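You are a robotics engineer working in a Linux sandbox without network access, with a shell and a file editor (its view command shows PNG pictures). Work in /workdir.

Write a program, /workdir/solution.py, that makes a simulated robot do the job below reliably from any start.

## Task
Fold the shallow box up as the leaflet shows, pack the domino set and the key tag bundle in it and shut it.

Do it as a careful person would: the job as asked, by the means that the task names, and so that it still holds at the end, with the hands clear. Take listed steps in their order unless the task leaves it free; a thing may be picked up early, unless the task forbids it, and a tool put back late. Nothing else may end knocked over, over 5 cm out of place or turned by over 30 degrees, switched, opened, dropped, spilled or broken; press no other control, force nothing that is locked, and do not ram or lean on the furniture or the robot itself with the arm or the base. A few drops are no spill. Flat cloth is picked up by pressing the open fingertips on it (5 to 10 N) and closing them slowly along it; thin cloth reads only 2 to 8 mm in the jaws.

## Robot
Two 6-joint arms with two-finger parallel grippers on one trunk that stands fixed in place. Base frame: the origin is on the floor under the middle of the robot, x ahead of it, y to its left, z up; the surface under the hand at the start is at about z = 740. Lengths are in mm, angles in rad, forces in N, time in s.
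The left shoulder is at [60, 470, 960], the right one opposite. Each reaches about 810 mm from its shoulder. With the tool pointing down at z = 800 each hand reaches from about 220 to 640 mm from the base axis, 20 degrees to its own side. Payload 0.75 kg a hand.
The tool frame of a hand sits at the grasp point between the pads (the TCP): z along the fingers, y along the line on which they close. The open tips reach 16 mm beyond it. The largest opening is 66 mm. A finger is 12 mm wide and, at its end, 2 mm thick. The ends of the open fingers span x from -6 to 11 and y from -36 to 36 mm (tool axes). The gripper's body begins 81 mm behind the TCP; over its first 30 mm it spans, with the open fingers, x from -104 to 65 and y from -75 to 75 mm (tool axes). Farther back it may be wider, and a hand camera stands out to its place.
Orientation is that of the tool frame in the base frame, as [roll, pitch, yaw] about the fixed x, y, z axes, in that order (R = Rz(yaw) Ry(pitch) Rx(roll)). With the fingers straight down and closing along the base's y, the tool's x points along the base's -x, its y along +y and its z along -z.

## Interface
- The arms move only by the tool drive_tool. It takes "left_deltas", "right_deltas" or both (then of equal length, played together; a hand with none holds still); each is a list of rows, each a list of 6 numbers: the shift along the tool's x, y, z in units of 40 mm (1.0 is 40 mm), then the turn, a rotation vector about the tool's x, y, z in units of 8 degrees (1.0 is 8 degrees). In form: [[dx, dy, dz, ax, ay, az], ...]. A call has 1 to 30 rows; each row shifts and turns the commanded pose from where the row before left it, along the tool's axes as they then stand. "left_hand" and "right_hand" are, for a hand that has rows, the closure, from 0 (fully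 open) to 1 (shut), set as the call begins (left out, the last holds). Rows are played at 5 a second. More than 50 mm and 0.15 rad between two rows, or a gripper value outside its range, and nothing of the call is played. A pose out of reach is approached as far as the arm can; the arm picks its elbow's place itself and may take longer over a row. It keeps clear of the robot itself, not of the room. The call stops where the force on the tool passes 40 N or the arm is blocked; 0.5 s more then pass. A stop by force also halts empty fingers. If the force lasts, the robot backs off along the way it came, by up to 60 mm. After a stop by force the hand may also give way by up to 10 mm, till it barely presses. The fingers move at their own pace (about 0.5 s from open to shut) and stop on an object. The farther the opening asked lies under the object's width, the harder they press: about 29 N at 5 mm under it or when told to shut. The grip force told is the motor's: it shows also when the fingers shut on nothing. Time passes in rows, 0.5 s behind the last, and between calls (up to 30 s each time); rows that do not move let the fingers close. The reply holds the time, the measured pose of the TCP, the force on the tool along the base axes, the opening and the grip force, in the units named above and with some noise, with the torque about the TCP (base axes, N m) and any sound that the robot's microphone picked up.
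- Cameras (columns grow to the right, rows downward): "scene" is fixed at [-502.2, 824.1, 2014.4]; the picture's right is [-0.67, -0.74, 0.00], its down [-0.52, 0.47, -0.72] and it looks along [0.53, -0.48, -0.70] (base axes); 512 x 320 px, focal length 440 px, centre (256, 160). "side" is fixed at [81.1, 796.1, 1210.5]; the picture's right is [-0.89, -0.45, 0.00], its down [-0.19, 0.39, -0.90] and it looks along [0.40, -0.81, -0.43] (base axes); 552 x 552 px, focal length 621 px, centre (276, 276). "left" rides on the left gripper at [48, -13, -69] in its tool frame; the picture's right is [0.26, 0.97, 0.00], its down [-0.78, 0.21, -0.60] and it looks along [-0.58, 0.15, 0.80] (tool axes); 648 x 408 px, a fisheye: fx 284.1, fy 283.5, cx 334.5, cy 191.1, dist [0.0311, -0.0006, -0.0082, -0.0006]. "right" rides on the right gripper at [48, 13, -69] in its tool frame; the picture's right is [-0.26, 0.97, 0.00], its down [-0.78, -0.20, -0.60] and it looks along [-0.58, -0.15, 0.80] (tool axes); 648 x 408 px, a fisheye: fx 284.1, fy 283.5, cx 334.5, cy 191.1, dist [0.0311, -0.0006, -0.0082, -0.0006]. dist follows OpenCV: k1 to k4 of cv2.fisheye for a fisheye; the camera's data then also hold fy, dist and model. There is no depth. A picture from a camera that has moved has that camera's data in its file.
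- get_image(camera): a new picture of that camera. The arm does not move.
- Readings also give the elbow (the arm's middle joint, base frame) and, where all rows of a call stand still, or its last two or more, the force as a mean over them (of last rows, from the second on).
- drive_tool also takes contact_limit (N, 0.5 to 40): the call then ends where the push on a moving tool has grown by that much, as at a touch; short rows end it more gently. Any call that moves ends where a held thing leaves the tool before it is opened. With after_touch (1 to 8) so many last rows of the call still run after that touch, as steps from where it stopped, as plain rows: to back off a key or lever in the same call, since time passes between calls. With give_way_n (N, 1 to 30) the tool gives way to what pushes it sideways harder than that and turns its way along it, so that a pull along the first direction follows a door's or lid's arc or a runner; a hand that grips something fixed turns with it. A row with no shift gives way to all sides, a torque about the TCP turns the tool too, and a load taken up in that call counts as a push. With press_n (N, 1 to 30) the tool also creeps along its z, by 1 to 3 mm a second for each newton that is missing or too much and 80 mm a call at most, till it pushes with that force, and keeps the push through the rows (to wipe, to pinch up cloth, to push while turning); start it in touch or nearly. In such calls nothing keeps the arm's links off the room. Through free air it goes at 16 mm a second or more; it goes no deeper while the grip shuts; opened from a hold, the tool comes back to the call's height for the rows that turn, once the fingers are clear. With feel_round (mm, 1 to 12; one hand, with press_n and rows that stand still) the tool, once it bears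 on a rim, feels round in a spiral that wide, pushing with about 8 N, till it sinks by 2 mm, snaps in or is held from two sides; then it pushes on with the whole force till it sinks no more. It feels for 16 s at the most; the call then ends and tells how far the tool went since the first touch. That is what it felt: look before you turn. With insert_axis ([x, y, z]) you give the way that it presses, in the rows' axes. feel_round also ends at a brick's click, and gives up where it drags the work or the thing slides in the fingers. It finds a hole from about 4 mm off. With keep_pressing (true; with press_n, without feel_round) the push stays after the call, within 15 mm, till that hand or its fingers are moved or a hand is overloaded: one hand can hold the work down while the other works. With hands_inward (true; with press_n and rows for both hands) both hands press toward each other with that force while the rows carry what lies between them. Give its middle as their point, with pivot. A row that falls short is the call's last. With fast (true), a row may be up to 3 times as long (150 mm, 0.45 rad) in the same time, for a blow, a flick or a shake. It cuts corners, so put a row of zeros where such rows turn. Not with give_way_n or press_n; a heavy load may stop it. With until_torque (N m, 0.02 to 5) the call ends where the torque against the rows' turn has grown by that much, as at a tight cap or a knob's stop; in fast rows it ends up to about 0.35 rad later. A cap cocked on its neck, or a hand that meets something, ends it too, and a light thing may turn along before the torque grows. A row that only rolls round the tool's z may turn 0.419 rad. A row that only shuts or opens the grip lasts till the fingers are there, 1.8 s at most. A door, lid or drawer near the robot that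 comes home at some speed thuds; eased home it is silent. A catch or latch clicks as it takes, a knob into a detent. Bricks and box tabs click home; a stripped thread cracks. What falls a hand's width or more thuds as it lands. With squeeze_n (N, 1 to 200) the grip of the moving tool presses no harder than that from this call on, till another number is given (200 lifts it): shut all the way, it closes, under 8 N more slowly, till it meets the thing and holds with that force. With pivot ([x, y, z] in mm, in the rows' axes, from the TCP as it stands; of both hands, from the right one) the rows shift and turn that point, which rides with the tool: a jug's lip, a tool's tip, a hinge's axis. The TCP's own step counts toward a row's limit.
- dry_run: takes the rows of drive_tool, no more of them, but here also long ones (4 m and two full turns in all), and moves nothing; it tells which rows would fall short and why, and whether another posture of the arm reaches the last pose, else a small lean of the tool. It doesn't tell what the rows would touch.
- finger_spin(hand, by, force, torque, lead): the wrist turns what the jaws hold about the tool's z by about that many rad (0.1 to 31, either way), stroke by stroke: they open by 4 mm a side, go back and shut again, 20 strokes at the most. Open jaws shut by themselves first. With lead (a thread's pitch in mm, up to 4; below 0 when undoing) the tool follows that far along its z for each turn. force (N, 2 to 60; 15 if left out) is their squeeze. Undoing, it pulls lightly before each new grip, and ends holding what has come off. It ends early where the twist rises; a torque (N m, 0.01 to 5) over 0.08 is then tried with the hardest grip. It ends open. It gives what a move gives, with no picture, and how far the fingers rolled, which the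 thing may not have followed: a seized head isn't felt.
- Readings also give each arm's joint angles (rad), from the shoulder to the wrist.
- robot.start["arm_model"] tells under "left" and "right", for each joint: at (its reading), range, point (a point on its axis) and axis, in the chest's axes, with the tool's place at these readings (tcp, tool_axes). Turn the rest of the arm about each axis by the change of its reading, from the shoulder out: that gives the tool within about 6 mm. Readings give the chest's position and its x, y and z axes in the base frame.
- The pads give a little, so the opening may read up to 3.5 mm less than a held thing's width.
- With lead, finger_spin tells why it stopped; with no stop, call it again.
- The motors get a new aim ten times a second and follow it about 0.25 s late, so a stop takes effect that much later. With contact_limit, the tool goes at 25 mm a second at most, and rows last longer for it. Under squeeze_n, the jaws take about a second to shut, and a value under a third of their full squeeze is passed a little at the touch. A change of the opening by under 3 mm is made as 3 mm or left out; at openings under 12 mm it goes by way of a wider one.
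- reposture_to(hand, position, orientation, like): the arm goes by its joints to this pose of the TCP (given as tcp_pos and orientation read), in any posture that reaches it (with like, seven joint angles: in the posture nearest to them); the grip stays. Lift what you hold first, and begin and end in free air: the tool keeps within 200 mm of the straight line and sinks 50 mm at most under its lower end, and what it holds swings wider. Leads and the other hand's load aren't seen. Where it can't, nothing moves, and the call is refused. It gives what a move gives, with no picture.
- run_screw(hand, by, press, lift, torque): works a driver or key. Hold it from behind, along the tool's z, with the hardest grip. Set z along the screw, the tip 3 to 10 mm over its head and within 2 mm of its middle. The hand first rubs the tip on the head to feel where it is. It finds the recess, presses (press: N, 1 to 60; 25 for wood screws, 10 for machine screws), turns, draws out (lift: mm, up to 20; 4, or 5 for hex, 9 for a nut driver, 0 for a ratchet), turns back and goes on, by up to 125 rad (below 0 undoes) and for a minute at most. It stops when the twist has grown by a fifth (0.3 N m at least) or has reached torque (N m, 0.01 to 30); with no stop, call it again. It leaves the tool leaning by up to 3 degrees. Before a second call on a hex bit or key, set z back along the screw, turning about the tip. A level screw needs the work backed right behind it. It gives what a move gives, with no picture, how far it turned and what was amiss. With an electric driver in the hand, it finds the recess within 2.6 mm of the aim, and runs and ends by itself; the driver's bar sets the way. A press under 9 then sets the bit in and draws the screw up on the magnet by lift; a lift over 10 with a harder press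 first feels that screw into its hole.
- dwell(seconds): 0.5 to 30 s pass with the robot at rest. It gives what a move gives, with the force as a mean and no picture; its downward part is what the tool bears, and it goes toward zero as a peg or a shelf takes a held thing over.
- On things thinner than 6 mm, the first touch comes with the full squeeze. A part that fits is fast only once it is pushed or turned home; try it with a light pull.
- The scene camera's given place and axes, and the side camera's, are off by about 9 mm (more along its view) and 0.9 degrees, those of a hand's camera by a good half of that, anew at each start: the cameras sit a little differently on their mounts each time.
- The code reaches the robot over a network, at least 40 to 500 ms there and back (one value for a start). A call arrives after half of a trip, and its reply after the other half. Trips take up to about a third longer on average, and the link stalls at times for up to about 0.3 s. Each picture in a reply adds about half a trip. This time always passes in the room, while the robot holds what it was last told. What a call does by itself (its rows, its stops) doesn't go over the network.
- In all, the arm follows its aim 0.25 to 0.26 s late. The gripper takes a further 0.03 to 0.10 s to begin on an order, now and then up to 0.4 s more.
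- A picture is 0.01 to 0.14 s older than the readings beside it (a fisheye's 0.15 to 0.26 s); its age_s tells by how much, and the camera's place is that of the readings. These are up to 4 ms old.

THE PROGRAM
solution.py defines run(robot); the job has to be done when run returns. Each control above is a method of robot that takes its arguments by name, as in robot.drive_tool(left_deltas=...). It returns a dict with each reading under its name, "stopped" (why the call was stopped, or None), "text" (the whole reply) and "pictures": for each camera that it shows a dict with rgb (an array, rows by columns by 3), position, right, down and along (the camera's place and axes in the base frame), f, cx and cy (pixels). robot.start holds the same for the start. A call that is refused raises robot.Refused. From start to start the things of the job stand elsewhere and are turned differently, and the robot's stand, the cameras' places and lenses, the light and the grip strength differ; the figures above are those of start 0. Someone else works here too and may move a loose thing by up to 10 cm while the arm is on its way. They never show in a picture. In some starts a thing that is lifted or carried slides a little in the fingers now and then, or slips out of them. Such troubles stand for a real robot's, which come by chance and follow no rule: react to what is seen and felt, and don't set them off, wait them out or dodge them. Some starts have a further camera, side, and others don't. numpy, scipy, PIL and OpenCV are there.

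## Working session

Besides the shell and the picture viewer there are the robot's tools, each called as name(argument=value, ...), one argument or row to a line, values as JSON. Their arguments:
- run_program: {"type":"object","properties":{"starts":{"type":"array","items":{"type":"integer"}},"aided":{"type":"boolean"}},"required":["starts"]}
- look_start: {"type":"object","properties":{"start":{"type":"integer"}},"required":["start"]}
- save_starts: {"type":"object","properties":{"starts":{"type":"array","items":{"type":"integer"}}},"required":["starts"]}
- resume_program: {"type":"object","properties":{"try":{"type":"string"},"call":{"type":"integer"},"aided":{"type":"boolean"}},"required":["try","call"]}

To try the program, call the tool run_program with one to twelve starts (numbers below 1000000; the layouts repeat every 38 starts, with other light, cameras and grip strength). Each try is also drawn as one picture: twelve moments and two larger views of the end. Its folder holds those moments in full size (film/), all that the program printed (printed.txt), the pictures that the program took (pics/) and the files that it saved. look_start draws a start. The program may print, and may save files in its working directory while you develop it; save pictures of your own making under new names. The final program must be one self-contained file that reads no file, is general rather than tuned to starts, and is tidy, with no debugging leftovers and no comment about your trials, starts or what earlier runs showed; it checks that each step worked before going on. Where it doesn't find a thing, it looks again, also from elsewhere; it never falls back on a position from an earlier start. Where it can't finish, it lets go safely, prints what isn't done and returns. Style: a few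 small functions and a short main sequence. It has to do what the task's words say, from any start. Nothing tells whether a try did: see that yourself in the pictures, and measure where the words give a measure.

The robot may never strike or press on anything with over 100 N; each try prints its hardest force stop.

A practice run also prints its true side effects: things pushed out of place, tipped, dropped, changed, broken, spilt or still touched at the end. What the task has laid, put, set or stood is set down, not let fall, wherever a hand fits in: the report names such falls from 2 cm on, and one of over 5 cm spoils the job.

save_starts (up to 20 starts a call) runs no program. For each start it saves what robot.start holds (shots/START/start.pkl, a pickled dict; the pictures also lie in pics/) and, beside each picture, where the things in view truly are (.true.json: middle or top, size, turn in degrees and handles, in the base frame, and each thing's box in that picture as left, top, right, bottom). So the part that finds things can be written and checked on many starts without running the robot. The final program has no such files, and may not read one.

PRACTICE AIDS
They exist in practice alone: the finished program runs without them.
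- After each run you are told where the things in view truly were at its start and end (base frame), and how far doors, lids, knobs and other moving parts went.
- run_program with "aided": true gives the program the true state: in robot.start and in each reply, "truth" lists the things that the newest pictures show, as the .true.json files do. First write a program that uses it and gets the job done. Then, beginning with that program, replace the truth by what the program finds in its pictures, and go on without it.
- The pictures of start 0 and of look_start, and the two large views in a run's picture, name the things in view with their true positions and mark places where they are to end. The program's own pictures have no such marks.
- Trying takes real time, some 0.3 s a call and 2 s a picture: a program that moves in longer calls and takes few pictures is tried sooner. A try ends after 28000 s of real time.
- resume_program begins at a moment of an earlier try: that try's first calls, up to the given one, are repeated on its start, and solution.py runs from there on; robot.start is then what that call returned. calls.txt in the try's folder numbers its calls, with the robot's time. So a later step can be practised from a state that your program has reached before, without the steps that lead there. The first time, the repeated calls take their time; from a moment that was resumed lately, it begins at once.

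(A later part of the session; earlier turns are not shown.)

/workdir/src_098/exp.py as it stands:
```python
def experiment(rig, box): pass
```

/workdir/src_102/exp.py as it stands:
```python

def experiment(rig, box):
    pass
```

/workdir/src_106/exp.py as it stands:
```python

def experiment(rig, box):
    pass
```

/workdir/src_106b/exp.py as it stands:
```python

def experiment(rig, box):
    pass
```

```bash
cd /workdir; ls; wc -l src/*.py; cat src/exp.py
```

```text
dev
pics
runs
shots
solution.py
src
src_061
src_066
src_068
src_070
src_077
src_082
src_086
src_098
src_102
src_106
src_106b
start0
tools
v
  323 src/core.py
   91 src/dev.py
   11 src/exp.py
  142 src/look.py
  326 src/main.py
  443 src/skills.py
  282 src/vision.py
 1618 total

def experiment(rig, box):
    raise_back(rig, box)
    box.expected['wing', 1] = 97
    push_wing(rig.front, box, 1)
    print('LET GO'); let_go(rig); dbg('let go!')
    fold_wings_and_flap(rig, box)
    print('AGAIN'); let_go(rig); box.angles['wing', -1] = 85
    fold_wings_and_flap(rig, box)
    for name in THINGS: attempt(rig, pack, box, name, tries=2)
    shut_lid(rig, box)
```

```bash
cd /workdir; cat src/main.py
```

```text
# ---------------------------------------------------------------- moving things

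def stations(rig):
    """Where the box is to lie for its front, for its lid and for packing, so that all is in reach.

    The flaps on the near side lie either well on the table or well over its edge, where no finger catches on it."""
    x = np.clip(402, rig.edge + 86, rig.edge + 96) if rig.edge > 290 else max(410, rig.edge + 150)
    beyond = max(0, x - 400)
    return vec(x, -85 - 1.5 * beyond, 0), vec(x, -20 + 0.3 * beyond, 0), vec(400 + 0.9 * beyond, -20 + 0.3 * beyond, 0)


def touch(arm, box, end, force):
    """Press on the hand's end of the box, at a point that it can follow until the box lies at `end`."""
    leans = ((0, 25, 70), (0, 40, 55), (-40, 40, 55), (45, 25, 90))
    spots = (205, 245, 270) if arm.side > 0 else (-20, -50, -105)
    for v, (u, tilt, towards) in product(spots if box.angles['front'] else spots[::-1], leans):
        p, R = vec(u, v, CARD), tool(0, tilt, -arm.side * towards)
        points = [frame.world(p) for frame in (box, end)]
        if all(arm.rig.over_table(q - 12 * U) and q[0] > 275 and arm.reaches(Way(q + z * Z, R, tip(), None))
               for q in points for z in (0, 90)):
            way = Way(points[0], R, tip(), 0 * Z)
            arm.hover(way, grip=0)
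            arm.press(way, force)
            return p
    raise Failed('the box is out of reach')


def slide(arm, points, weight, pull):
    """Draw the card along with the pressing fingertip, which gives a little and bears less as the arm draws in."""
    flat, height = vec(1, 1, 0), arm.target() * Z
    headings = unit(np.diff([arm.target(), *points], axis=0) * flat)
    weight *= 1 + 0.2 * headings[0] @ unit((arm.shoulder - points[0]) * flat)
    arm.go(Way(arm.target(), None, None, pull * headings[0] - weight * Z),
           *(Way(p * flat + height + 2 * heading, None, None, pull * heading - weight * Z)
             for p, heading in zip(points, headings)), step=10)
    trace(f'w{weight:.0f} F{I(arm.force)} e{I((points[-1] - arm.where())[:2])}')
    arm.bear(-4 * Z)
    arm.rise(90)


def drag(rig, box, point, goal):
    """Turn the box square about a fingertip of the front hand, then slide a point of it to a goal with that hand.

    The other hand does the turning by the lid, so only while that lies flat."""
    yaw = box.pose[2] if abs(box.pose[2]) < 2.5 or box.opening > 15 else -np.sign(box.pose[2])
    end = Frame.through(point, goal, yaw)
    p = touch(rig.front, box, end, 8)
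    if yaw != box.pose[2]:
        frames = [Frame.through(p, rig.front.where(), angle) for angle in np.linspace(box.pose[2], yaw, 7)]
        box.pose = frames[0].pose
        q = touch(rig.back, box, frames[-1], 16)
        slide(rig.back, [frame.world(q) for frame in frames[1:]], 20, 7)
        rest(rig.back)
    rig.front.bear(-16 * Z)
    slide(rig.front, [end.world(p)], 18, 4)
    box.pose = end.pose


def place(rig, box, station, arm):
    """Bring the box to one of its stations; what counts is the end that is worked on there."""
    point = (-58, 235, 0)[station] * V
    goal = Frame(*stations(rig)[station]).world(point)
    for _ in range(4):
        locate(arm, box)
        if np.all(abs(box.world(point) - goal) < (7, 10, 1)) and (abs(box.pose[2]) < 4.5 or box.opening > 15):
            return
        rest(*rig.arms)
        drag(rig, box, point, goal)
        rest(arm.other)
    raise Failed('the box does not slide into place')


def holds(arm, name):
    return abs(arm.width - THINGS[name][1:]).min() < 6


def pick_up(arm, name, place, R):
    """Take a thing across its width and lift it."""
    arm.hover(place.way(12 * Z, R, tip()), grip=min(OPEN, THINGS[name][1] + 18))
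    check(arm.lower(place.way(12 * Z), 20) < 6, f'the fingers do not pass the {name}')
    arm.go(grip=0, hold=3)
    dbg('grasp', arm)
    check(holds(arm, name), f'the {name} is not between the fingers')
    arm.rise(90)


def put_down(arm, name, place, R):
    """Carry the thing in the hand to a place and let go of it once it stands."""
    arm.go(place.way(90 * Z, R), swing=8, hold=1)
    check(holds(arm, name), f'the {name} has slipped out of the hand')
    check(arm.lower(place.way(10 * Z), 56) < 16, f'something lies under the {name}')
    dbg('down', arm)
    arm.go(grip=arm.width + 7, hold=2)
    arm.rise(100)


def move_thing(rig, name, source, goal):
    """Move a thing from one place to another; where that fails, it is put back."""
    arm = arm_for(rig, source)
    R = grasp_tool(arm, source)
    pick_up(arm, name, source, R)
    try:
        put_down(arm, name, goal, R)
        rig.things[name] = goal
    except Failed:
        arm.resync()
        if holds(arm, name):
            arm.rise(90)
            put_down(arm, name, source, R)
        raise


# ---------------------------------------------------------------- the steps

def free_table(rig, box):
    """The part of the table that neither the box nor the hands will pass over."""
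    first, _, last = stations(rig)
    seen = cv2.morphologyEx(np.uint8(table_map(rig)), cv2.MORPH_OPEN, np.ones((9, 9)))
    table, (x, y, _) = cv2.fillConvexPoly(seen, cv2.convexHull(cv2.findNonZero(seen)), 1), ROOM.points().T
    busy = np.uint8((abs(x - first[0]) < 150) & (y > first[1] - 235) & (y < last[1] + 360)).T
    for f in np.linspace(0, 1, 10):
        busy |= Box(*box.pose + f * (first - box.pose)).silhouette(vec(0, 0, 1e7), ROOM)
    return table & ~cv2.dilate(busy, np.ones((9, 9)))


def lay_ready(rig, box, name):
    """See that a thing to be packed lies out of the way and in easy reach."""
    free, (length, width, _), source = free_table(rig, box), THINGS[name], find_thing(rig, box, name)
    arm = arm_for(rig, source)
    outline = source.world([(u * length / 2, v * width / 2, 0) for u in (-1, 0, 1) for v in (-1, 1)])
    column, row = np.int32(ROOM.pixels(outline, vec(0, 0, 1e7))).T
    dbg(f'{name} {source.pose} {free[row, column]}')
    if not free[row, column].all() or not np.allclose(grasp_tool(arm, source), GRASP):
        spots = ROOM.points()[cv2.erode(free, np.ones((39, 21))) > 0]
        spot = spots[np.linalg.norm(spots - vec(440, 430 * arm.side, TABLE), axis=1).argmin()]
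        move_thing(rig, name, source, Frame(*spot[:2]))
    rest(arm)


def loosen(rig, box, name):
    """Break a flap's crease so that the flap stands off the table.

    A flap that hangs over the table's edge hardly shows its angle; then what the fingers felt decides."""
    hinge = CREASES[name]
    arm = rig.arms[int(hinge.origin[1] > 0)]
    place(rig, box, int(arm is rig.back), arm)
    box.expected = {name: 10}
    lean, held = prise(arm, box, hinge, -90 * arm.side * abs(hinge.outward[0]), 43 - 1.3 * box.angles[name])
    box.prised[name] += lean
    box.expected[name] = max(box.angles[name], lean / 4)
    if held and box.prised[name] >= 38:
        box.angles[name], box.expected[name] = 15, 25
    locate(arm, box)
    check(box.angles[name] > 14.5, 'the flap slipped off the finger')
    box.loose.add(name)


def raise_side(rig, box, s):
    """Fold a side so far over that it stays up."""
    side, ears = ('side', s), [('front ear', s), ('back ear', s)]
    if side not in box.loose:
        loosen(rig, box, side)
    locate(rig.front, box)
    pin(rig.back, box)
    box.expected = {side: 98, **dict.fromkeys(ears, -45)}
    reached = sweep(rig.front, box, CREASES[side])
    locate(rig.front, box)
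    if box.angles[side] < 35:
        box.loose.remove(side)
        box.angles.update(dict.fromkeys(ears, 0))
    check(reached and box.angles[side] > 88, 'the side does not stay up')


def fold_front_ear(rig, box, s):
    locate(rig.front, box)
    pin(rig.back, box)
    box.expected = {('side', s): 90, ('front ear', s): 87}
    twist_ear(rig.front, box, s)
    locate(rig.front, box)
    check(box.angles['front ear', s] > 65, 'the ear does not stay in')


def fold_back_ear(rig, box, s):
    place(rig, box, 2, rig.back)
    clamp(rig.front, box, s)
    box.expected = {('side', s): 90, ('back ear', s): 103}
    push_ear(rig.back, box, s)
    unclamp(rig.front)
    locate(rig.back, box)
    check(box.angles['back ear', s] > 80, 'the ear does not stay in')


def roll_front(rig, box):
    place(rig, box, 0, rig.front)
    pin(rig.back, box)
    box.expected = {'front': 52, 'top': 54, 'inner': 22}
    roll_top(rig.front, box)
    locate(rig.front, box)
    check(box.angles['front'] > 35 and box.angles['top'] + box.angles['inner'] > 50, 'the front wall is not rolled over')


def lock_front(rig, box):
    locate(rig.front, box)
    pin(rig.back, box)
    box.expected = {'front': 90, 'top': 90, 'inner': 90}
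    if box.angles['front'] < 80 or not rig.clicks:
        tuck_inner_wall(rig.front, box)
    dbg('tucked')
    press_top(rig.front, box)
    locate(rig.front, box)
    check(box.angles['front'] > 80 and rig.clicks, 'the tabs are not in their slots')
    box.angles.update(front=90, top=90, inner=90)


def raise_back(rig, box):
    """Stand the back wall and the lid up. The back hand keeps hold of the lid."""
    place(rig, box, 0, rig.back)
    clamp(rig.front, box)
    box.expected = {'back': 46, 'lid': 5, 'flap': 15}
    lift_lid(rig.back, box)
    unclamp(rig.front)


def fold_wings_and_flap(rig, box):
    """Fold the raised lid's wings and flap in. The lid is left wide open for packing."""
    wings = {('wing', s): 97 for s in (1, -1)}
    if not 1 < rig.back.width < 6:
        raise_back(rig, box)
    for wing in wings:
        if box.angles[wing] <= 88:
            box.expected[wing] = wings[wing]
            push_wing(rig.front, box, wing[1])
    clamp(rig.front, box)
    twist_flap(rig.back, box)
    unclamp(rig.front)
    box.angles.update(back=2, lid=0, flap=10)
    box.expected.update(back=2, lid=0, flap=65)
    locate(rig.back, box)
    check(box.angles['flap'] > 50 and min(map(box.angles.get, wings)) > 88, 'the wings and the flap do not stay in')


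def pack(rig, box, name):
    """Lay a thing across the box, where it leaves room for the other one and for the lid's wings and flap."""
    width, in_front = THINGS[name][1], name == min(THINGS, key=lambda thing: rig.things[thing].pose[1])
    slot = vec(0, width / 2 - 46.5 if in_front else 54 - width / 2, CARD)
    place(rig, box, 2, rig.back)
    for _ in range(4):
        rest(*rig.arms)
        source = find_thing(rig, box, name)
        error = np.r_[(box.local(source.world(0 * Z)) - slot)[:2], (source.pose[2] - box.pose[2] + 90) % 180 - 90]
        dbg(f'{name} off {error}')
        if np.all(abs(error) < (5, 7, 6)):
            return rest(*rig.arms)
        move_thing(rig, name, source, Frame(*box.world(slot)[:2], box.pose[2], CARD))
    raise Failed(f'the {name} does not lie in its place')


def shut_lid(rig, box):
    place(rig, box, 2, rig.back)
    clamp(rig.front, box)
    box.expected = {'back': 88, 'lid': 92}
    if box.opening < 25:
        break_back(rig.back, box)
    swing_lid(rig, box)
    tuck_flap(rig, box)
    rest(*rig.arms)
    rig.wait(10)
    locate(rig.front, box)
    check(box.angles['back'] + box.angles['lid'] > 172, 'the lid does not stay shut')


STEPS = [
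    *((f'lay the {name} ready', lay_ready, name) for name in THINGS),
    *(('break the creases of the tray', loosen, name) for name in (('side', 1), ('side', -1), 'inner')),
    *(('raise the sides', raise_side, s) for s in (1, -1)),
    *(('fold the front ears in', fold_front_ear, s) for s in (1, -1)),
    *(('fold the back ears in', fold_back_ear, s) for s in (1, -1)),
    *(('break the creases of the lid', loosen, name) for name in (('wing', 1), ('wing', -1), 'flap')),
    ('roll the front wall over', roll_front),
    ('lock the front wall', lock_front),
    ('raise the back wall and the lid', raise_back),
    ('fold the wings and the flap in', fold_wings_and_flap),
    *((f'pack the {name}', pack, name) for name in THINGS),
    ('shut the lid', shut_lid)]


# ---------------------------------------------------------------- the whole job

def let_go(rig):
    """Ease off, open the fingers a little and take both hands away."""
    for arm in rig.arms:
        arm.resync()
    for arm in rig.arms:
        with suppress(Failed):
            arm.go(grip=arm.width + 12 * (arm.width > 1), squeeze=200, hold=3)
            fingers = arm.goal[1][:, 2]
            for _ in range(3 * (arm.target()[2] > TABLE + 110 and fingers[2] > -0.97)):      # draw off the raised lid
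                arm.go(Way(arm.target() - 30 * fingers, None, None, np.zeros(3)))
        with suppress(Failed):
            rest(arm)


def attempt(rig, step, *arguments, tries=12):
    """Do a step, again if need be."""
    for _ in range(tries):
        try:
            return step(rig, *arguments)
        except (Failed, ValueError, cv2.error) as trouble:
            reason = trouble
            print(f'{step.__name__}: {trouble}')
            dbg(f'RETRY {trouble}', *rig.arms)
            let_go(rig)
    raise Failed(reason)


def run(robot):
    rig, done = Rig(robot), 0
    try:
        box = attempt(rig, survey, tries=2)
        for done, (_, step, *arguments) in enumerate(STEPS):
            attempt(rig, step, box, *arguments)
    except Failed as trouble:
        print(f'Stopped: {trouble}. Not done:', ', '.join(dict.fromkeys(step[0] for step in STEPS[done:])))
    else:
        rest(*rig.arms)
        print('The box is folded, packed and shut.')
```

```bash
cd /workdir; cat src/skills.py | head -420
```

```text
# ---------------------------------------------------------------- working the card

class Hinge:
    """A crease as a hand works it: a point on it, the way its flap points when flat, and the flap's length."""

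    def __init__(self, u, v, outward, length, z=CARD / 2):
        self.origin, self.outward, self.length, self.axis = vec(u, v, z), outward, length, np.cross(outward, Z)

    def turn(self, angle):
        return turn(self.axis, angle)

    def along(self, angle):
        return self.turn(angle) @ self.outward

    def point(self, r, angle, outside=0.0):
        return self.origin + r * self.along(angle) + outside * self.along(angle - 90)

    def angle(self, p):
        """How far the flap is folded if p lies on its outer face."""
        across, up = (p - self.origin) @ -self.outward, p[2] - self.origin[2]
        return 180 - np.degrees(np.arctan2(up, across) - np.arcsin(1.5 / max(np.hypot(up, across), 2)))


CREASES = {'inner': Hinge(0, -138.4, -V, 47.1), 'flap': Hinge(0, 284.6, V, 40.4),
           **{('side', s): Hinge(76.5 * s, -58, s * U, 49.8) for s in (1, -1)},
           **{('wing', s): Hinge(72 * s, 235, s * U, 41.3) for s in (1, -1)}}


def corner_towards(R, direction):
    """The end of the shut fingertips' edge that lies towards a direction."""
    return vec(8 if R[:, 0] @ direction > 0 else -5, 0, 16)


def pin(arm, box, force=21):
    """Pin the base to the table with the back hand's shut fingers, leaning out of the other hand's way."""
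    way = box.way((0, 64, CARD), tool(0, 40, -90), tip())
    if arm.push[2] > 1 - force or np.linalg.norm(arm.where() - way.p) > 12:
        rest(arm.other)
        arm.hover(way, grip=0)
        arm.press(way, force)


def prise(arm, box, hinge, yaw, most):
    """Break a flat crease: one fingertip pins the card behind it, the other takes the flap's edge and tips it up.

    Both tips hold by friction alone, and the outer one only if it reaches right down to the table. The hand
    leans over in stages, up to `most` degrees. Tells how far it got, and whether the flap stayed on the finger."""
    length, inward, anchor = hinge.length, -hinge.outward, hinge.point(-10, 0, -1.5)
    width, lean, p = length + 16, -5.0, anchor.copy()

    def way(F):
        return box.way(p, hinge.turn(lean) @ tool(yaw), finger(tool(yaw), inward, width + 2), F)

    def bear(push=0, weight=22, **jaws):
        arm.go(way(push * inward - (weight + 2) * Z), swing=2, **jaws)
        p[2] -= np.clip(weight - arm.force[2], -10, 5) / 10
        trace(f'{arm.width - length:.1f}/{arm.force[2]:.0f}' if jaws else f'{arm.torque @ box.axes @ hinge.axis / -arm.force[2]:.0f}')

    def rock(step):
        """Lean until the weight is on the inner tip or, leaning back, on the outer one."""
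        nonlocal lean
        while -7 < lean < 1 and np.sign(step) * arm.torque @ box.axes @ hinge.axis > -12 * arm.force[2]:
            lean += step
            bear()
    arm.hover(way(0 * Z), grip=width)
    arm.press(way(0 * Z), 20)
    p = box.local(arm.target())
    rock(0.35)
    p[:2], width = anchor[:2], length + 9
    bear(grip=length - 4, squeeze=10, hold=6)
    width = arm.width
    bear(grip=width + 1, hold=3)
    rock(-0.3)
    bear(4, 23, grip=width - 4, squeeze=10, hold=5)
    width, p[:2] = arm.width, box.local(arm.where(finger(tool(yaw), inward, arm.width + 2)))[:2]
    trace(f'b{(hinge.origin - p) @ hinge.outward:.1f} |')
    for lean, squeeze, weight in ((3, 9, 25), (9, 10, 26), (14, 10, 27), (19, 10, 27), (24, 10, 27), (30, 9, 26),
                                  (38, 8, 24), (45, 7, 22)):
        before = arm.width
        bear(4, weight, grip=length - 3.5, squeeze=squeeze)
        held = lean < 5 or arm.width > before - 3.3
        at_crease = arm.width < length + (lean - 36) / 10
        if not held or at_crease or lean >= most:
            break
    arm.rig.wait(3)
    dbg(f'prise {lean}', arm)
    reached, lean, p = lean, min(lean, 24), box.local(arm.where())
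    arm.go(Way(arm.where(), None, None, -15 * Z), grip=width + 3, hold=2)
    arm.go(way(-8 * Z), squeeze=200, hold=1)
    if reached > 30 and not held:      # the inner tip may be stuck in the crease: lever it out against the flap
        width = 20
        arm.go(way(-6 * Z), grip=width, hold=2)
        while lean > -16 and arm.reaches(way(0 * Z)):
            lean -= 2
            bear(0, 13)
    arm.rise(80)
    return reached, held


def sweep(arm, box, hinge, end=163):
    """Lift a broken side by its edge with shut fingers, push it over and hold it there to set.

    Its ears make it hard to press down at the end."""
    length, R = hinge.length, tool()
    at = corner_towards(R, -hinge.outward)

    def way(angle, down=0):
        torque, depth = 22 + angle, np.interp(angle, (0, 30, 110, 140), (8, 11, 9, 8))
        if angle < 100:
            pull = torque / length * hinge.along(angle + 90) - 3 * np.cos(np.radians(angle)) * hinge.along(angle)
            return box.way(hinge.point(length, angle, 1.5) - depth * hinge.along(100), R, at, pull)
        pull = torque / (length - depth) * hinge.along(angle + 90)
        return box.way(hinge.point(length - depth, angle, 1.5), R, at, pull + down * hinge.along(255))
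    first = box.local(way(18).p)
    first[2] = max(first[2], 6)
    start = first + 8 * hinge.outward
    arm.hover(way(18)._replace(p=box.world(start)), grip=0)
    arm.go(box.way(start + 12 * Z))
    arm.go(box.way(start), box.way(first), *map(way, range(24, 151, 6)), step=8, hold=1)
    for down in range(4, 25, 4):
        arm.go(way(end, down), step=5, hold=1)
        trace(f'{hinge.angle(box.local(arm.where())):.0f}/{arm.force[2]:.0f}')
        if hinge.angle(box.local(arm.where())) > end - 5 or arm.force[2] > 27:
            break
    arm.rig.wait(10)
    reached = hinge.angle(box.local(arm.where())) > end - 12
    dbg('swept', arm)
    arm.go(*(box.way(hinge.point(length - 6, angle, 1.5), F=(angle - 90) / 20 * hinge.along(angle + 90))
             for angle in np.linspace(end - 10, 95, 5)),
           box.way(hinge.point(length - 6, 76, 3)), box.way(hinge.point(length + 45, 84, 8)))
    return reached


def twist_ear(arm, box, s):
    """Pinch a front ear and twist it well past square, keeping its side upright."""
    def way(angle, side=91, height=21):
        lean, twist = turn(V, s * (90 - side)), turn(Z, -s * angle)
        p = vec(76.5 * s, -78.2, 1.5) + lean @ (twist @ (-36 * V) + height * Z)
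        return box.way(p, lean @ twist @ tool(90 * s), tip())
    start = max(-25, box.angles['front ear', s])
    arm.hover(way(start, 94), grip=58)
    arm.go(way(start, 94))
    arm.go(grip=0, hold=2)
    dbg('ear', arm)
    check(1 < arm.width < 6, 'the ear is not between the fingers')
    arm.go(*map(way, np.linspace(start, 152, 24)), swing=8, hold=1)
    arm.rig.wait(8)
    dbg('twisted', arm)
    arm.go(*map(way, np.linspace(152, 90, 9)), swing=8)
    arm.go(way(90), way(90), way(90, height=80), grip=22)


FRONT = Hinge(0, -81.6, -V, 49.9)


def on_inner_wall(r, wall, top, inner):
    """A point on the inner wall's outer face; its angle and that of the wall's top count from the front wall."""
    return FRONT.point(49.9, wall) + 6.9 * FRONT.along(wall + top) + FRONT.point(r, wall + inner, 1.5) - FRONT.origin


def lift_front(arm, box, width):
    """Raise the front wall by the inner wall's edge, the jaws opening on the way."""
    def way(wall, width=0):
        inner = min(15 + 0.67 * wall, 42)
        tilt, depth = np.interp(wall + inner, (15, 88, 132), (-30, -25, 0)), np.interp(wall, (0, 30, 90), (6, 12, 16))
        R = FRONT.turn(tilt) @ tool()
        at_edge = on_inner_wall(47.1, wall, inner / 2, inner) + depth * FRONT.along(tilt - 63) + 2 * FRONT.along(tilt)
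        on_face = on_inner_wall(47.1 - depth, wall, inner / 2, inner) + 2 * FRONT.along(wall + inner - 90)
        pull = (0.5 + wall / 60) * FRONT.along(wall + 90) - 2 * np.cos(np.radians(wall)) * FRONT.along(wall)
        blend = np.clip((wall + inner - tilt - 117) / 10, 0, 1)
        return box.way(at_edge + blend * (on_face - at_edge), R, finger(R, V, width), pull)
    start = box.local(way(0).p) - 8 * V
    arm.hover(way(0)._replace(p=box.world(start)), grip=0)
    arm.go(box.way(start + 10 * Z))
    arm.go(box.way(start), way(0), step=5)
    arm.go(*map(way, range(3, 61, 3)))
    arm.go(*(way(wall, width) for wall in range(63, 91, 3)), grip=width)


def roll_top(arm, box):
    """Roll the wall's top over the ears, pressing close to its crease so that this is the one that gives."""
    width = 26
    lift_front(arm, box, width)
    dbg('wall up', arm)
    inner, outer = (finger(tool(), side, width) for side in (V, -V))
    arm.go(*(box.way(on_inner_wall(32, 90, 16, angle), FRONT.turn(1.25 * (45 - angle)) @ tool(), inner,
                     4 * FRONT.along(angle + 180)) for angle in (50, 55, 60, 65)), hold=1)
    for top, angle, tilt, F in ((20, 65, -33, (0, 5, -13)), (45, 90, -22, (0, 5, -13)), (70, 115, -10, (0, 3, -12)),
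                                (92, 132, 0, (0, 1, -11))):
        arm.go(box.way(on_inner_wall(10, 90, top, angle), FRONT.turn(tilt) @ tool(), outer, F), step=3, swing=4, hold=1)
    arm.rig.wait(8)
    dbg('rolled', arm)
    arm.go(box.way(on_inner_wall(11, 90, 60, 95)), box.way((0, -85, 110)), step=12)


def tuck_inner_wall(arm, box):
    """Stand the front wall up with one finger, fold the inner wall down with the other and pinch them together."""
    def way(p, tilt, width, F=(0, 0, 0)):
        return box.way(p, FRONT.turn(tilt) @ tool(), finger(tool(), -V, width), F)
    start = FRONT.point(40, 40, 5)
    arm.hover(way(start - 55 * V, -40, OPEN), grip=OPEN)
    arm.go(way(start, -40, OPEN))
    arm.go(*(way(FRONT.point(40, wall, 1.5), -40, OPEN, max(0, wall - 50) / 10 * FRONT.along(wall + 90))
             for wall in range(45, 91, 9)), hold=1)
    for width, tilt, z, down in ((55, -40, 41, 0), (45, -32, 41, 0), (42, -14, 37, 2), (38, 0, 32, 2), (33, 0, 20, 4),
                                 (33, 0, 9, 3), (25, 0, 9, 1), (17, 0, 9, 1)):
        arm.go(way((0, -83.1, z), tilt, width, (0, 1, -down)), grip=width, swing=4, step=5, hold=1)
    dbg('deep', arm)
    arm.go(way((0, -78.5, 11.5), 0, 0), grip=0, hold=3)      # the inner wall rises as it comes upright
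    dbg('pinched', arm)
    check(arm.width < 12, 'the inner wall does not fold down')
    for width, squeeze in ((0, 12), (10.5, 200), (0, 6)):      # the tabs find their slots as the pinch eases
        room = np.clip(box.local(arm.where())[2] - 7.5, 0, 1.5)
        arm.go(Way(arm.where() - room * Z, None, None, -6 * Z), grip=width, squeeze=squeeze, hold=5)
        if arm.rig.clicks:
            break
    arm.bear(0 * Z)
    arm.go(grip=24, squeeze=200, hold=1)
    arm.go(way((0, -78.5, 11), 0, 0), grip=40)
    arm.rise(100)


def press_top(arm, box):
    """Press the front wall's top until the tabs are home in their slots."""
    p = vec(0, -74, 53)
    arm.hover(box.way(p, tool(90), tip()), grip=0)
    arm.go(box.way(p + 8 * Z), box.way(p), step=8)
    for force in (6, 13, 20):
        arm.go(box.way(p - force / 8 * Z, F=-force * Z), hold=2)
    dbg('pressed', arm)
    arm.rise(100)


def clamp(arm, box, s=0):
    """Hold the box by one of its sides, else by its front wall."""
    p, R, least, most = (vec(76.5 * s, -25, 26), tool(-90, 35, 90), 1, 6) if s else (vec(0, -78, 26), tool(), 4, 14)
    arm.hover(box.way(p, R, tip()), grip=36)
    arm.go(box.way(p))
    arm.go(grip=0, hold=3)
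    dbg('clamp', arm)
    check(least < arm.width < most, 'the wall is not between the fingers')
    arm.go(box.way(p, F=-10 * Z))


def unclamp(arm):
    arm.go(Way(arm.target() + 2 * Z, None, None, np.zeros(3)), grip=30, hold=2)
    arm.rise(90)


def push_ear(arm, box, s):
    """Push a back ear round by its top edge, well past square."""
    hinge, R, at = vec(76.5 * s, 78.2, 49), tool(90, 18, -55), vec(2.5, 0, 2)

    def way(angle, force=0):
        along, ahead = turn(Z, s * angle) @ V, turn(Z, s * (angle + 90)) @ V
        return box.way(hinge + 36 * along - 10 * ahead, R, at, force * ahead)
    arm.hover(way(-66), grip=0, height=110)
    arm.go(way(-66))
    arm.go(*(way(angle, np.clip((angle + 50) / 25, 0, 2)) for angle in range(-56, 165, 10)), way(166, 3), hold=1)
    arm.rig.wait(9)
    dbg('pushed', arm)
    arm.go(*(way(angle, (angle - 90) / 35) for angle in range(150, 80, -15)), way(85))
    arm.rise(120)


# ---------------------------------------------------------------- the lid

BACK = Hinge(0, 81.6, V, 202)      # the back wall and the lid, taken as one flap
LID = Hinge(0, 81.6, V, 152.8, z=51.7)      # the lid on the upright back wall, shut at 180 degrees


LEANING = 66, 14      # the angles of the back wall and of the lid on it while the wings are folded


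def lid_frame(box, wall, lid):
    """Where the lid is with these angles of the back wall's crease and its own."""
    return Frame.through(vec(0, 131.8, CARD / 2), box.world(BACK.point(50.2, wall)), box.pose[2], wall + lid)


def holding_lid(box, wall, lid):
    """The way of a hand that holds the lid from its end, leaning towards the robot for reach."""
    return lid_frame(box, wall, lid).way(box.held, turn(U, -90) @ tool(0, 24), tip())


def lift_lid(arm, box):
    """Slide one finger under the lid, lift the lid on it, pinch it across its flap and stand the back wall up."""
    def way(r, angle, outside=1.5):
        R = BACK.turn(max(angle + 10, 45) - 90) @ tool(0, np.interp(angle, (45, 62), (0, 24)))
        p = BACK.point(r, angle, outside)
        return box.way(vec(*p[:2], max(p[2], 5.5)), R, finger(R, V, OPEN))
    start = box.opening
    first = way(262, start, 20)
    arm.hover(first, OPEN, max(90, first.p[2] - TABLE + 30))
    arm.go(first._replace(p=first.p + 10 * Z))
    arm.go(first, way(205, start, 20), step=8)
    dbg('under', arm)
    arm.go(*(way(np.interp(angle, (3, 12, 40), (201, 190, 175)), angle)
             for angle in np.linspace(start + 3, 62, 16)), hold=1)
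    dbg('scooped', arm)
    arm.go(grip=0, hold=3)
    dbg('pinched', arm)
    check(1 < arm.width < 6, 'the lid is not between the fingers')
    box.held = vec(box.local(arm.where())[0], 257, CARD / 2)
    arm.go(holding_lid(box, 72, 5), holding_lid(box, 82, 0))
    arm.rig.wait(3)
    dbg('upright!', arm)
    arm.go(holding_lid(box, *LEANING))


def push_wing(arm, box, s, end=162):
    """Push a wing of the held lid over with shut fingers and hold it there to set.

    Both arms give by centimetres, so the holding one braces, and each move makes up for what the last one missed."""
    hinge, holder, lid = CREASES['wing', s], arm.other, lid_frame(box, *LEANING)
    at, miss = corner_towards(tool(), -hinge.outward), lid.local(holder.where()) - box.held

    def push(angle, load=1):
        lean, depth = np.interp(angle, (60, 120), (0, 20)), np.interp(angle, (40, 120), (14, 11))
        p = hinge.point(hinge.length, angle, 1.5) - depth * hinge.along(max(angle, 103 + lean))
        F = load * (min(0.6 + angle / 70, 1.9) * hinge.along(angle + 90) - max(0, 2.6 - angle / 35) * hinge.along(angle))
        for _ in range(4):
            holder.go(lid.way(box.held, F=-F))
            arm.go(lid.way(p + miss, hinge.turn(lean) @ tool(), F=F), step=10, hold=1)
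            felt = lid.local(arm.where()) - lid.local(holder.where()) + box.held
            miss[:] += 0.7 * (p - felt)
            dbg(f'w{angle:.0f} felt {hinge.angle(felt):.0f} e{I(felt - p)} m{I(miss)} h{I(lid.local(holder.where()) - box.held)}')
            if np.linalg.norm((p - felt)[::2]) < (5 if angle < end else 3):
                break
        return hinge.angle(felt)
    outside, start = hinge.point(hinge.length + 12, 0), box.angles['wing', s]
    arm.jump(lid.way(outside + 90 * Z, tool(), at))
    arm.go(lid.way(outside + miss), grip=0)
    push(start, 0)
    reached = [push(angle) for angle in np.linspace(start + 5, end, 10)][-1]
    check(reached > end - 10, 'the wing does not fold over')
    arm.rig.wait(10)
    dbg('held')
    for angle, load in ((145, 0.7), (128, 0.45), (112, 0.2), (90, 0)):
        push(angle, load)
    arm.go(lid.way(outside + 50 * Z, tool()), lid.way(outside + 90 * Z))
    dbg('done!', holder)


def twist_flap(arm, box):
    """Shift the grip from the lid to its flap, and open the lid wide while the flap stays up."""
    flap = CREASES['flap']

    def way(wall, angle, r=18):
        return lid_frame(box, wall, wall / 5).way(flap.point(r, angle), flap.turn(angle - 90) @ tool(), tip())
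    arm.go(holding_lid(box, 58, 12), holding_lid(box, 50, 10))
    arm.go(grip=12, hold=2)
    arm.go(way(50, 0), hold=1)
    arm.go(grip=0, hold=2)
    dbg('flap', arm)
    check(1 < arm.width < 6, 'the flap is not between the fingers')
    arm.go(*map(way, np.linspace(50, 1, 24), np.linspace(0, 110, 24)), hold=1)
    arm.rig.wait(10)
    dbg('twisted!', arm)
    arm.go(*(way(1, angle) for angle in range(100, 65, -8)))
    arm.go(way(1, 66), way(1, 66), way(1, 66, 80), grip=30)


def break_back(arm, box):
    """Lift the lid by its flap far enough for it to stay off the table."""
    def way(angle, lead=0, r=18):
        flap = angle + 66 + lead
        return box.way(BACK.point(203, angle) + r * BACK.along(flap), BACK.turn(flap - 90) @ tool(), tip())
    arm.hover(way(box.opening, r=90), grip=36, height=90 + 3.5 * box.opening)
    arm.go(way(box.opening))
    arm.go(grip=0, hold=2)
    check(1 < arm.width < 6, 'the flap is not between the fingers')
    arm.go(*(way(angle, angle / 8) for angle in np.linspace(box.opening + 4, 48, 12)))
    arm.rig.wait(6)
    dbg('lifted', arm)
    arm.go(*(way(angle, angle / 8) for angle in (40, 33, 27, 20, 14)))
    arm.go(way(14, 2), way(14, 2), way(14, 2, 70), grip=30)


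def swing_lid(rig, box):
    """Raise the back wall and swing the lid most of the way over, while the front hand keeps the box from sliding."""
    R = BACK.turn(-42) @ tool(90)
    at = corner_towards(R, -V)

    def rising(angle):
        depth, blend = np.interp(angle, (7, 50, 70), (20, 22, 35)), np.clip((angle - 60) / 10, 0, 1)
        at_edge, on_face = BACK.point(202, angle) + depth * BACK.along(-116), BACK.point(202 - depth, angle, 1.5)
        pull = 0.7 * BACK.along(angle + 90) - np.cos(np.radians(angle)) * BACK.along(angle)
        return box.way(at_edge + blend * (on_face - at_edge), R, at, pull)

    def falling(angle):
        r = 117 - 1.3 * max(0, angle - 25)
        return box.way(LID.point(r, 90 + angle, 1.5), R, at, 82 / r * LID.along(200 + 0.6 * angle))
    start = box.local(rising(12).p) + 35 * V
    rig.back.go(box.way(box.local(rig.back.where()) + vec(0, 40, 10)), box.way(start + vec(0, 15, 60), R, at),
                box.way(start), grip=0, swing=8)
    rig.back.go(*map(rising, range(12, 61, 3)))
    dbg('60', rig.back)
    unclamp(rig.front)
    rig.front.go(box.way((0, -135, 80), tool(0, 48, 90)))
    rig.front.go(box.way((0, -110, 30)), box.way((0, -86, 30)), grip=0)
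    rig.back.go(*map(rising, range(63, 91, 3)))
    rig.back.go(*map(falling, range(5, 66, 5)))
    dbg('65', rig.back, rig.front)
    check(rig.back.where()[2] - rig.back.target()[2] < 15, 'a wing has caught on a side')
    rig.front.go(box.way((0, -145, 40)), box.way((0, -150, 110)))


def tuck_flap(rig, box):
    """Cup the lid's front corner between the jaws, bend the flap in behind the front wall and lower the lid."""
    front, back, width = rig.front, rig.back, 58
    upper, lower = (finger(tool(), side, width) for side in (V, -V))

    def cup(gap, flap, outside=0, inward=0):
        p = LID.point(152.8, 180 - gap) + 24 * LID.along(180 - gap + flap) + (1.5 + outside) * LID.along(90 - gap + flap)
        tilt = np.degrees(np.arcsin((LID.point(0, 180 - gap, 1.5) - p) @ LID.along(90 - gap) / width)) - gap
        return box.way(p + inward * V, LID.turn(tilt) @ tool(), lower, -0.4 * Z)
    first = cup(20, 64, outside=8)
    front.go(first._replace(p=first.p + 35 * Z, F=np.zeros(3)), first, grip=width)
    dbg('cup', front, back)
    back.go(box.way(box.local(back.where()) + vec(0, 10, 20)), *map(box.way, ((0, 105, 70), (0, 100, 32), (0, 85, 32))))
```

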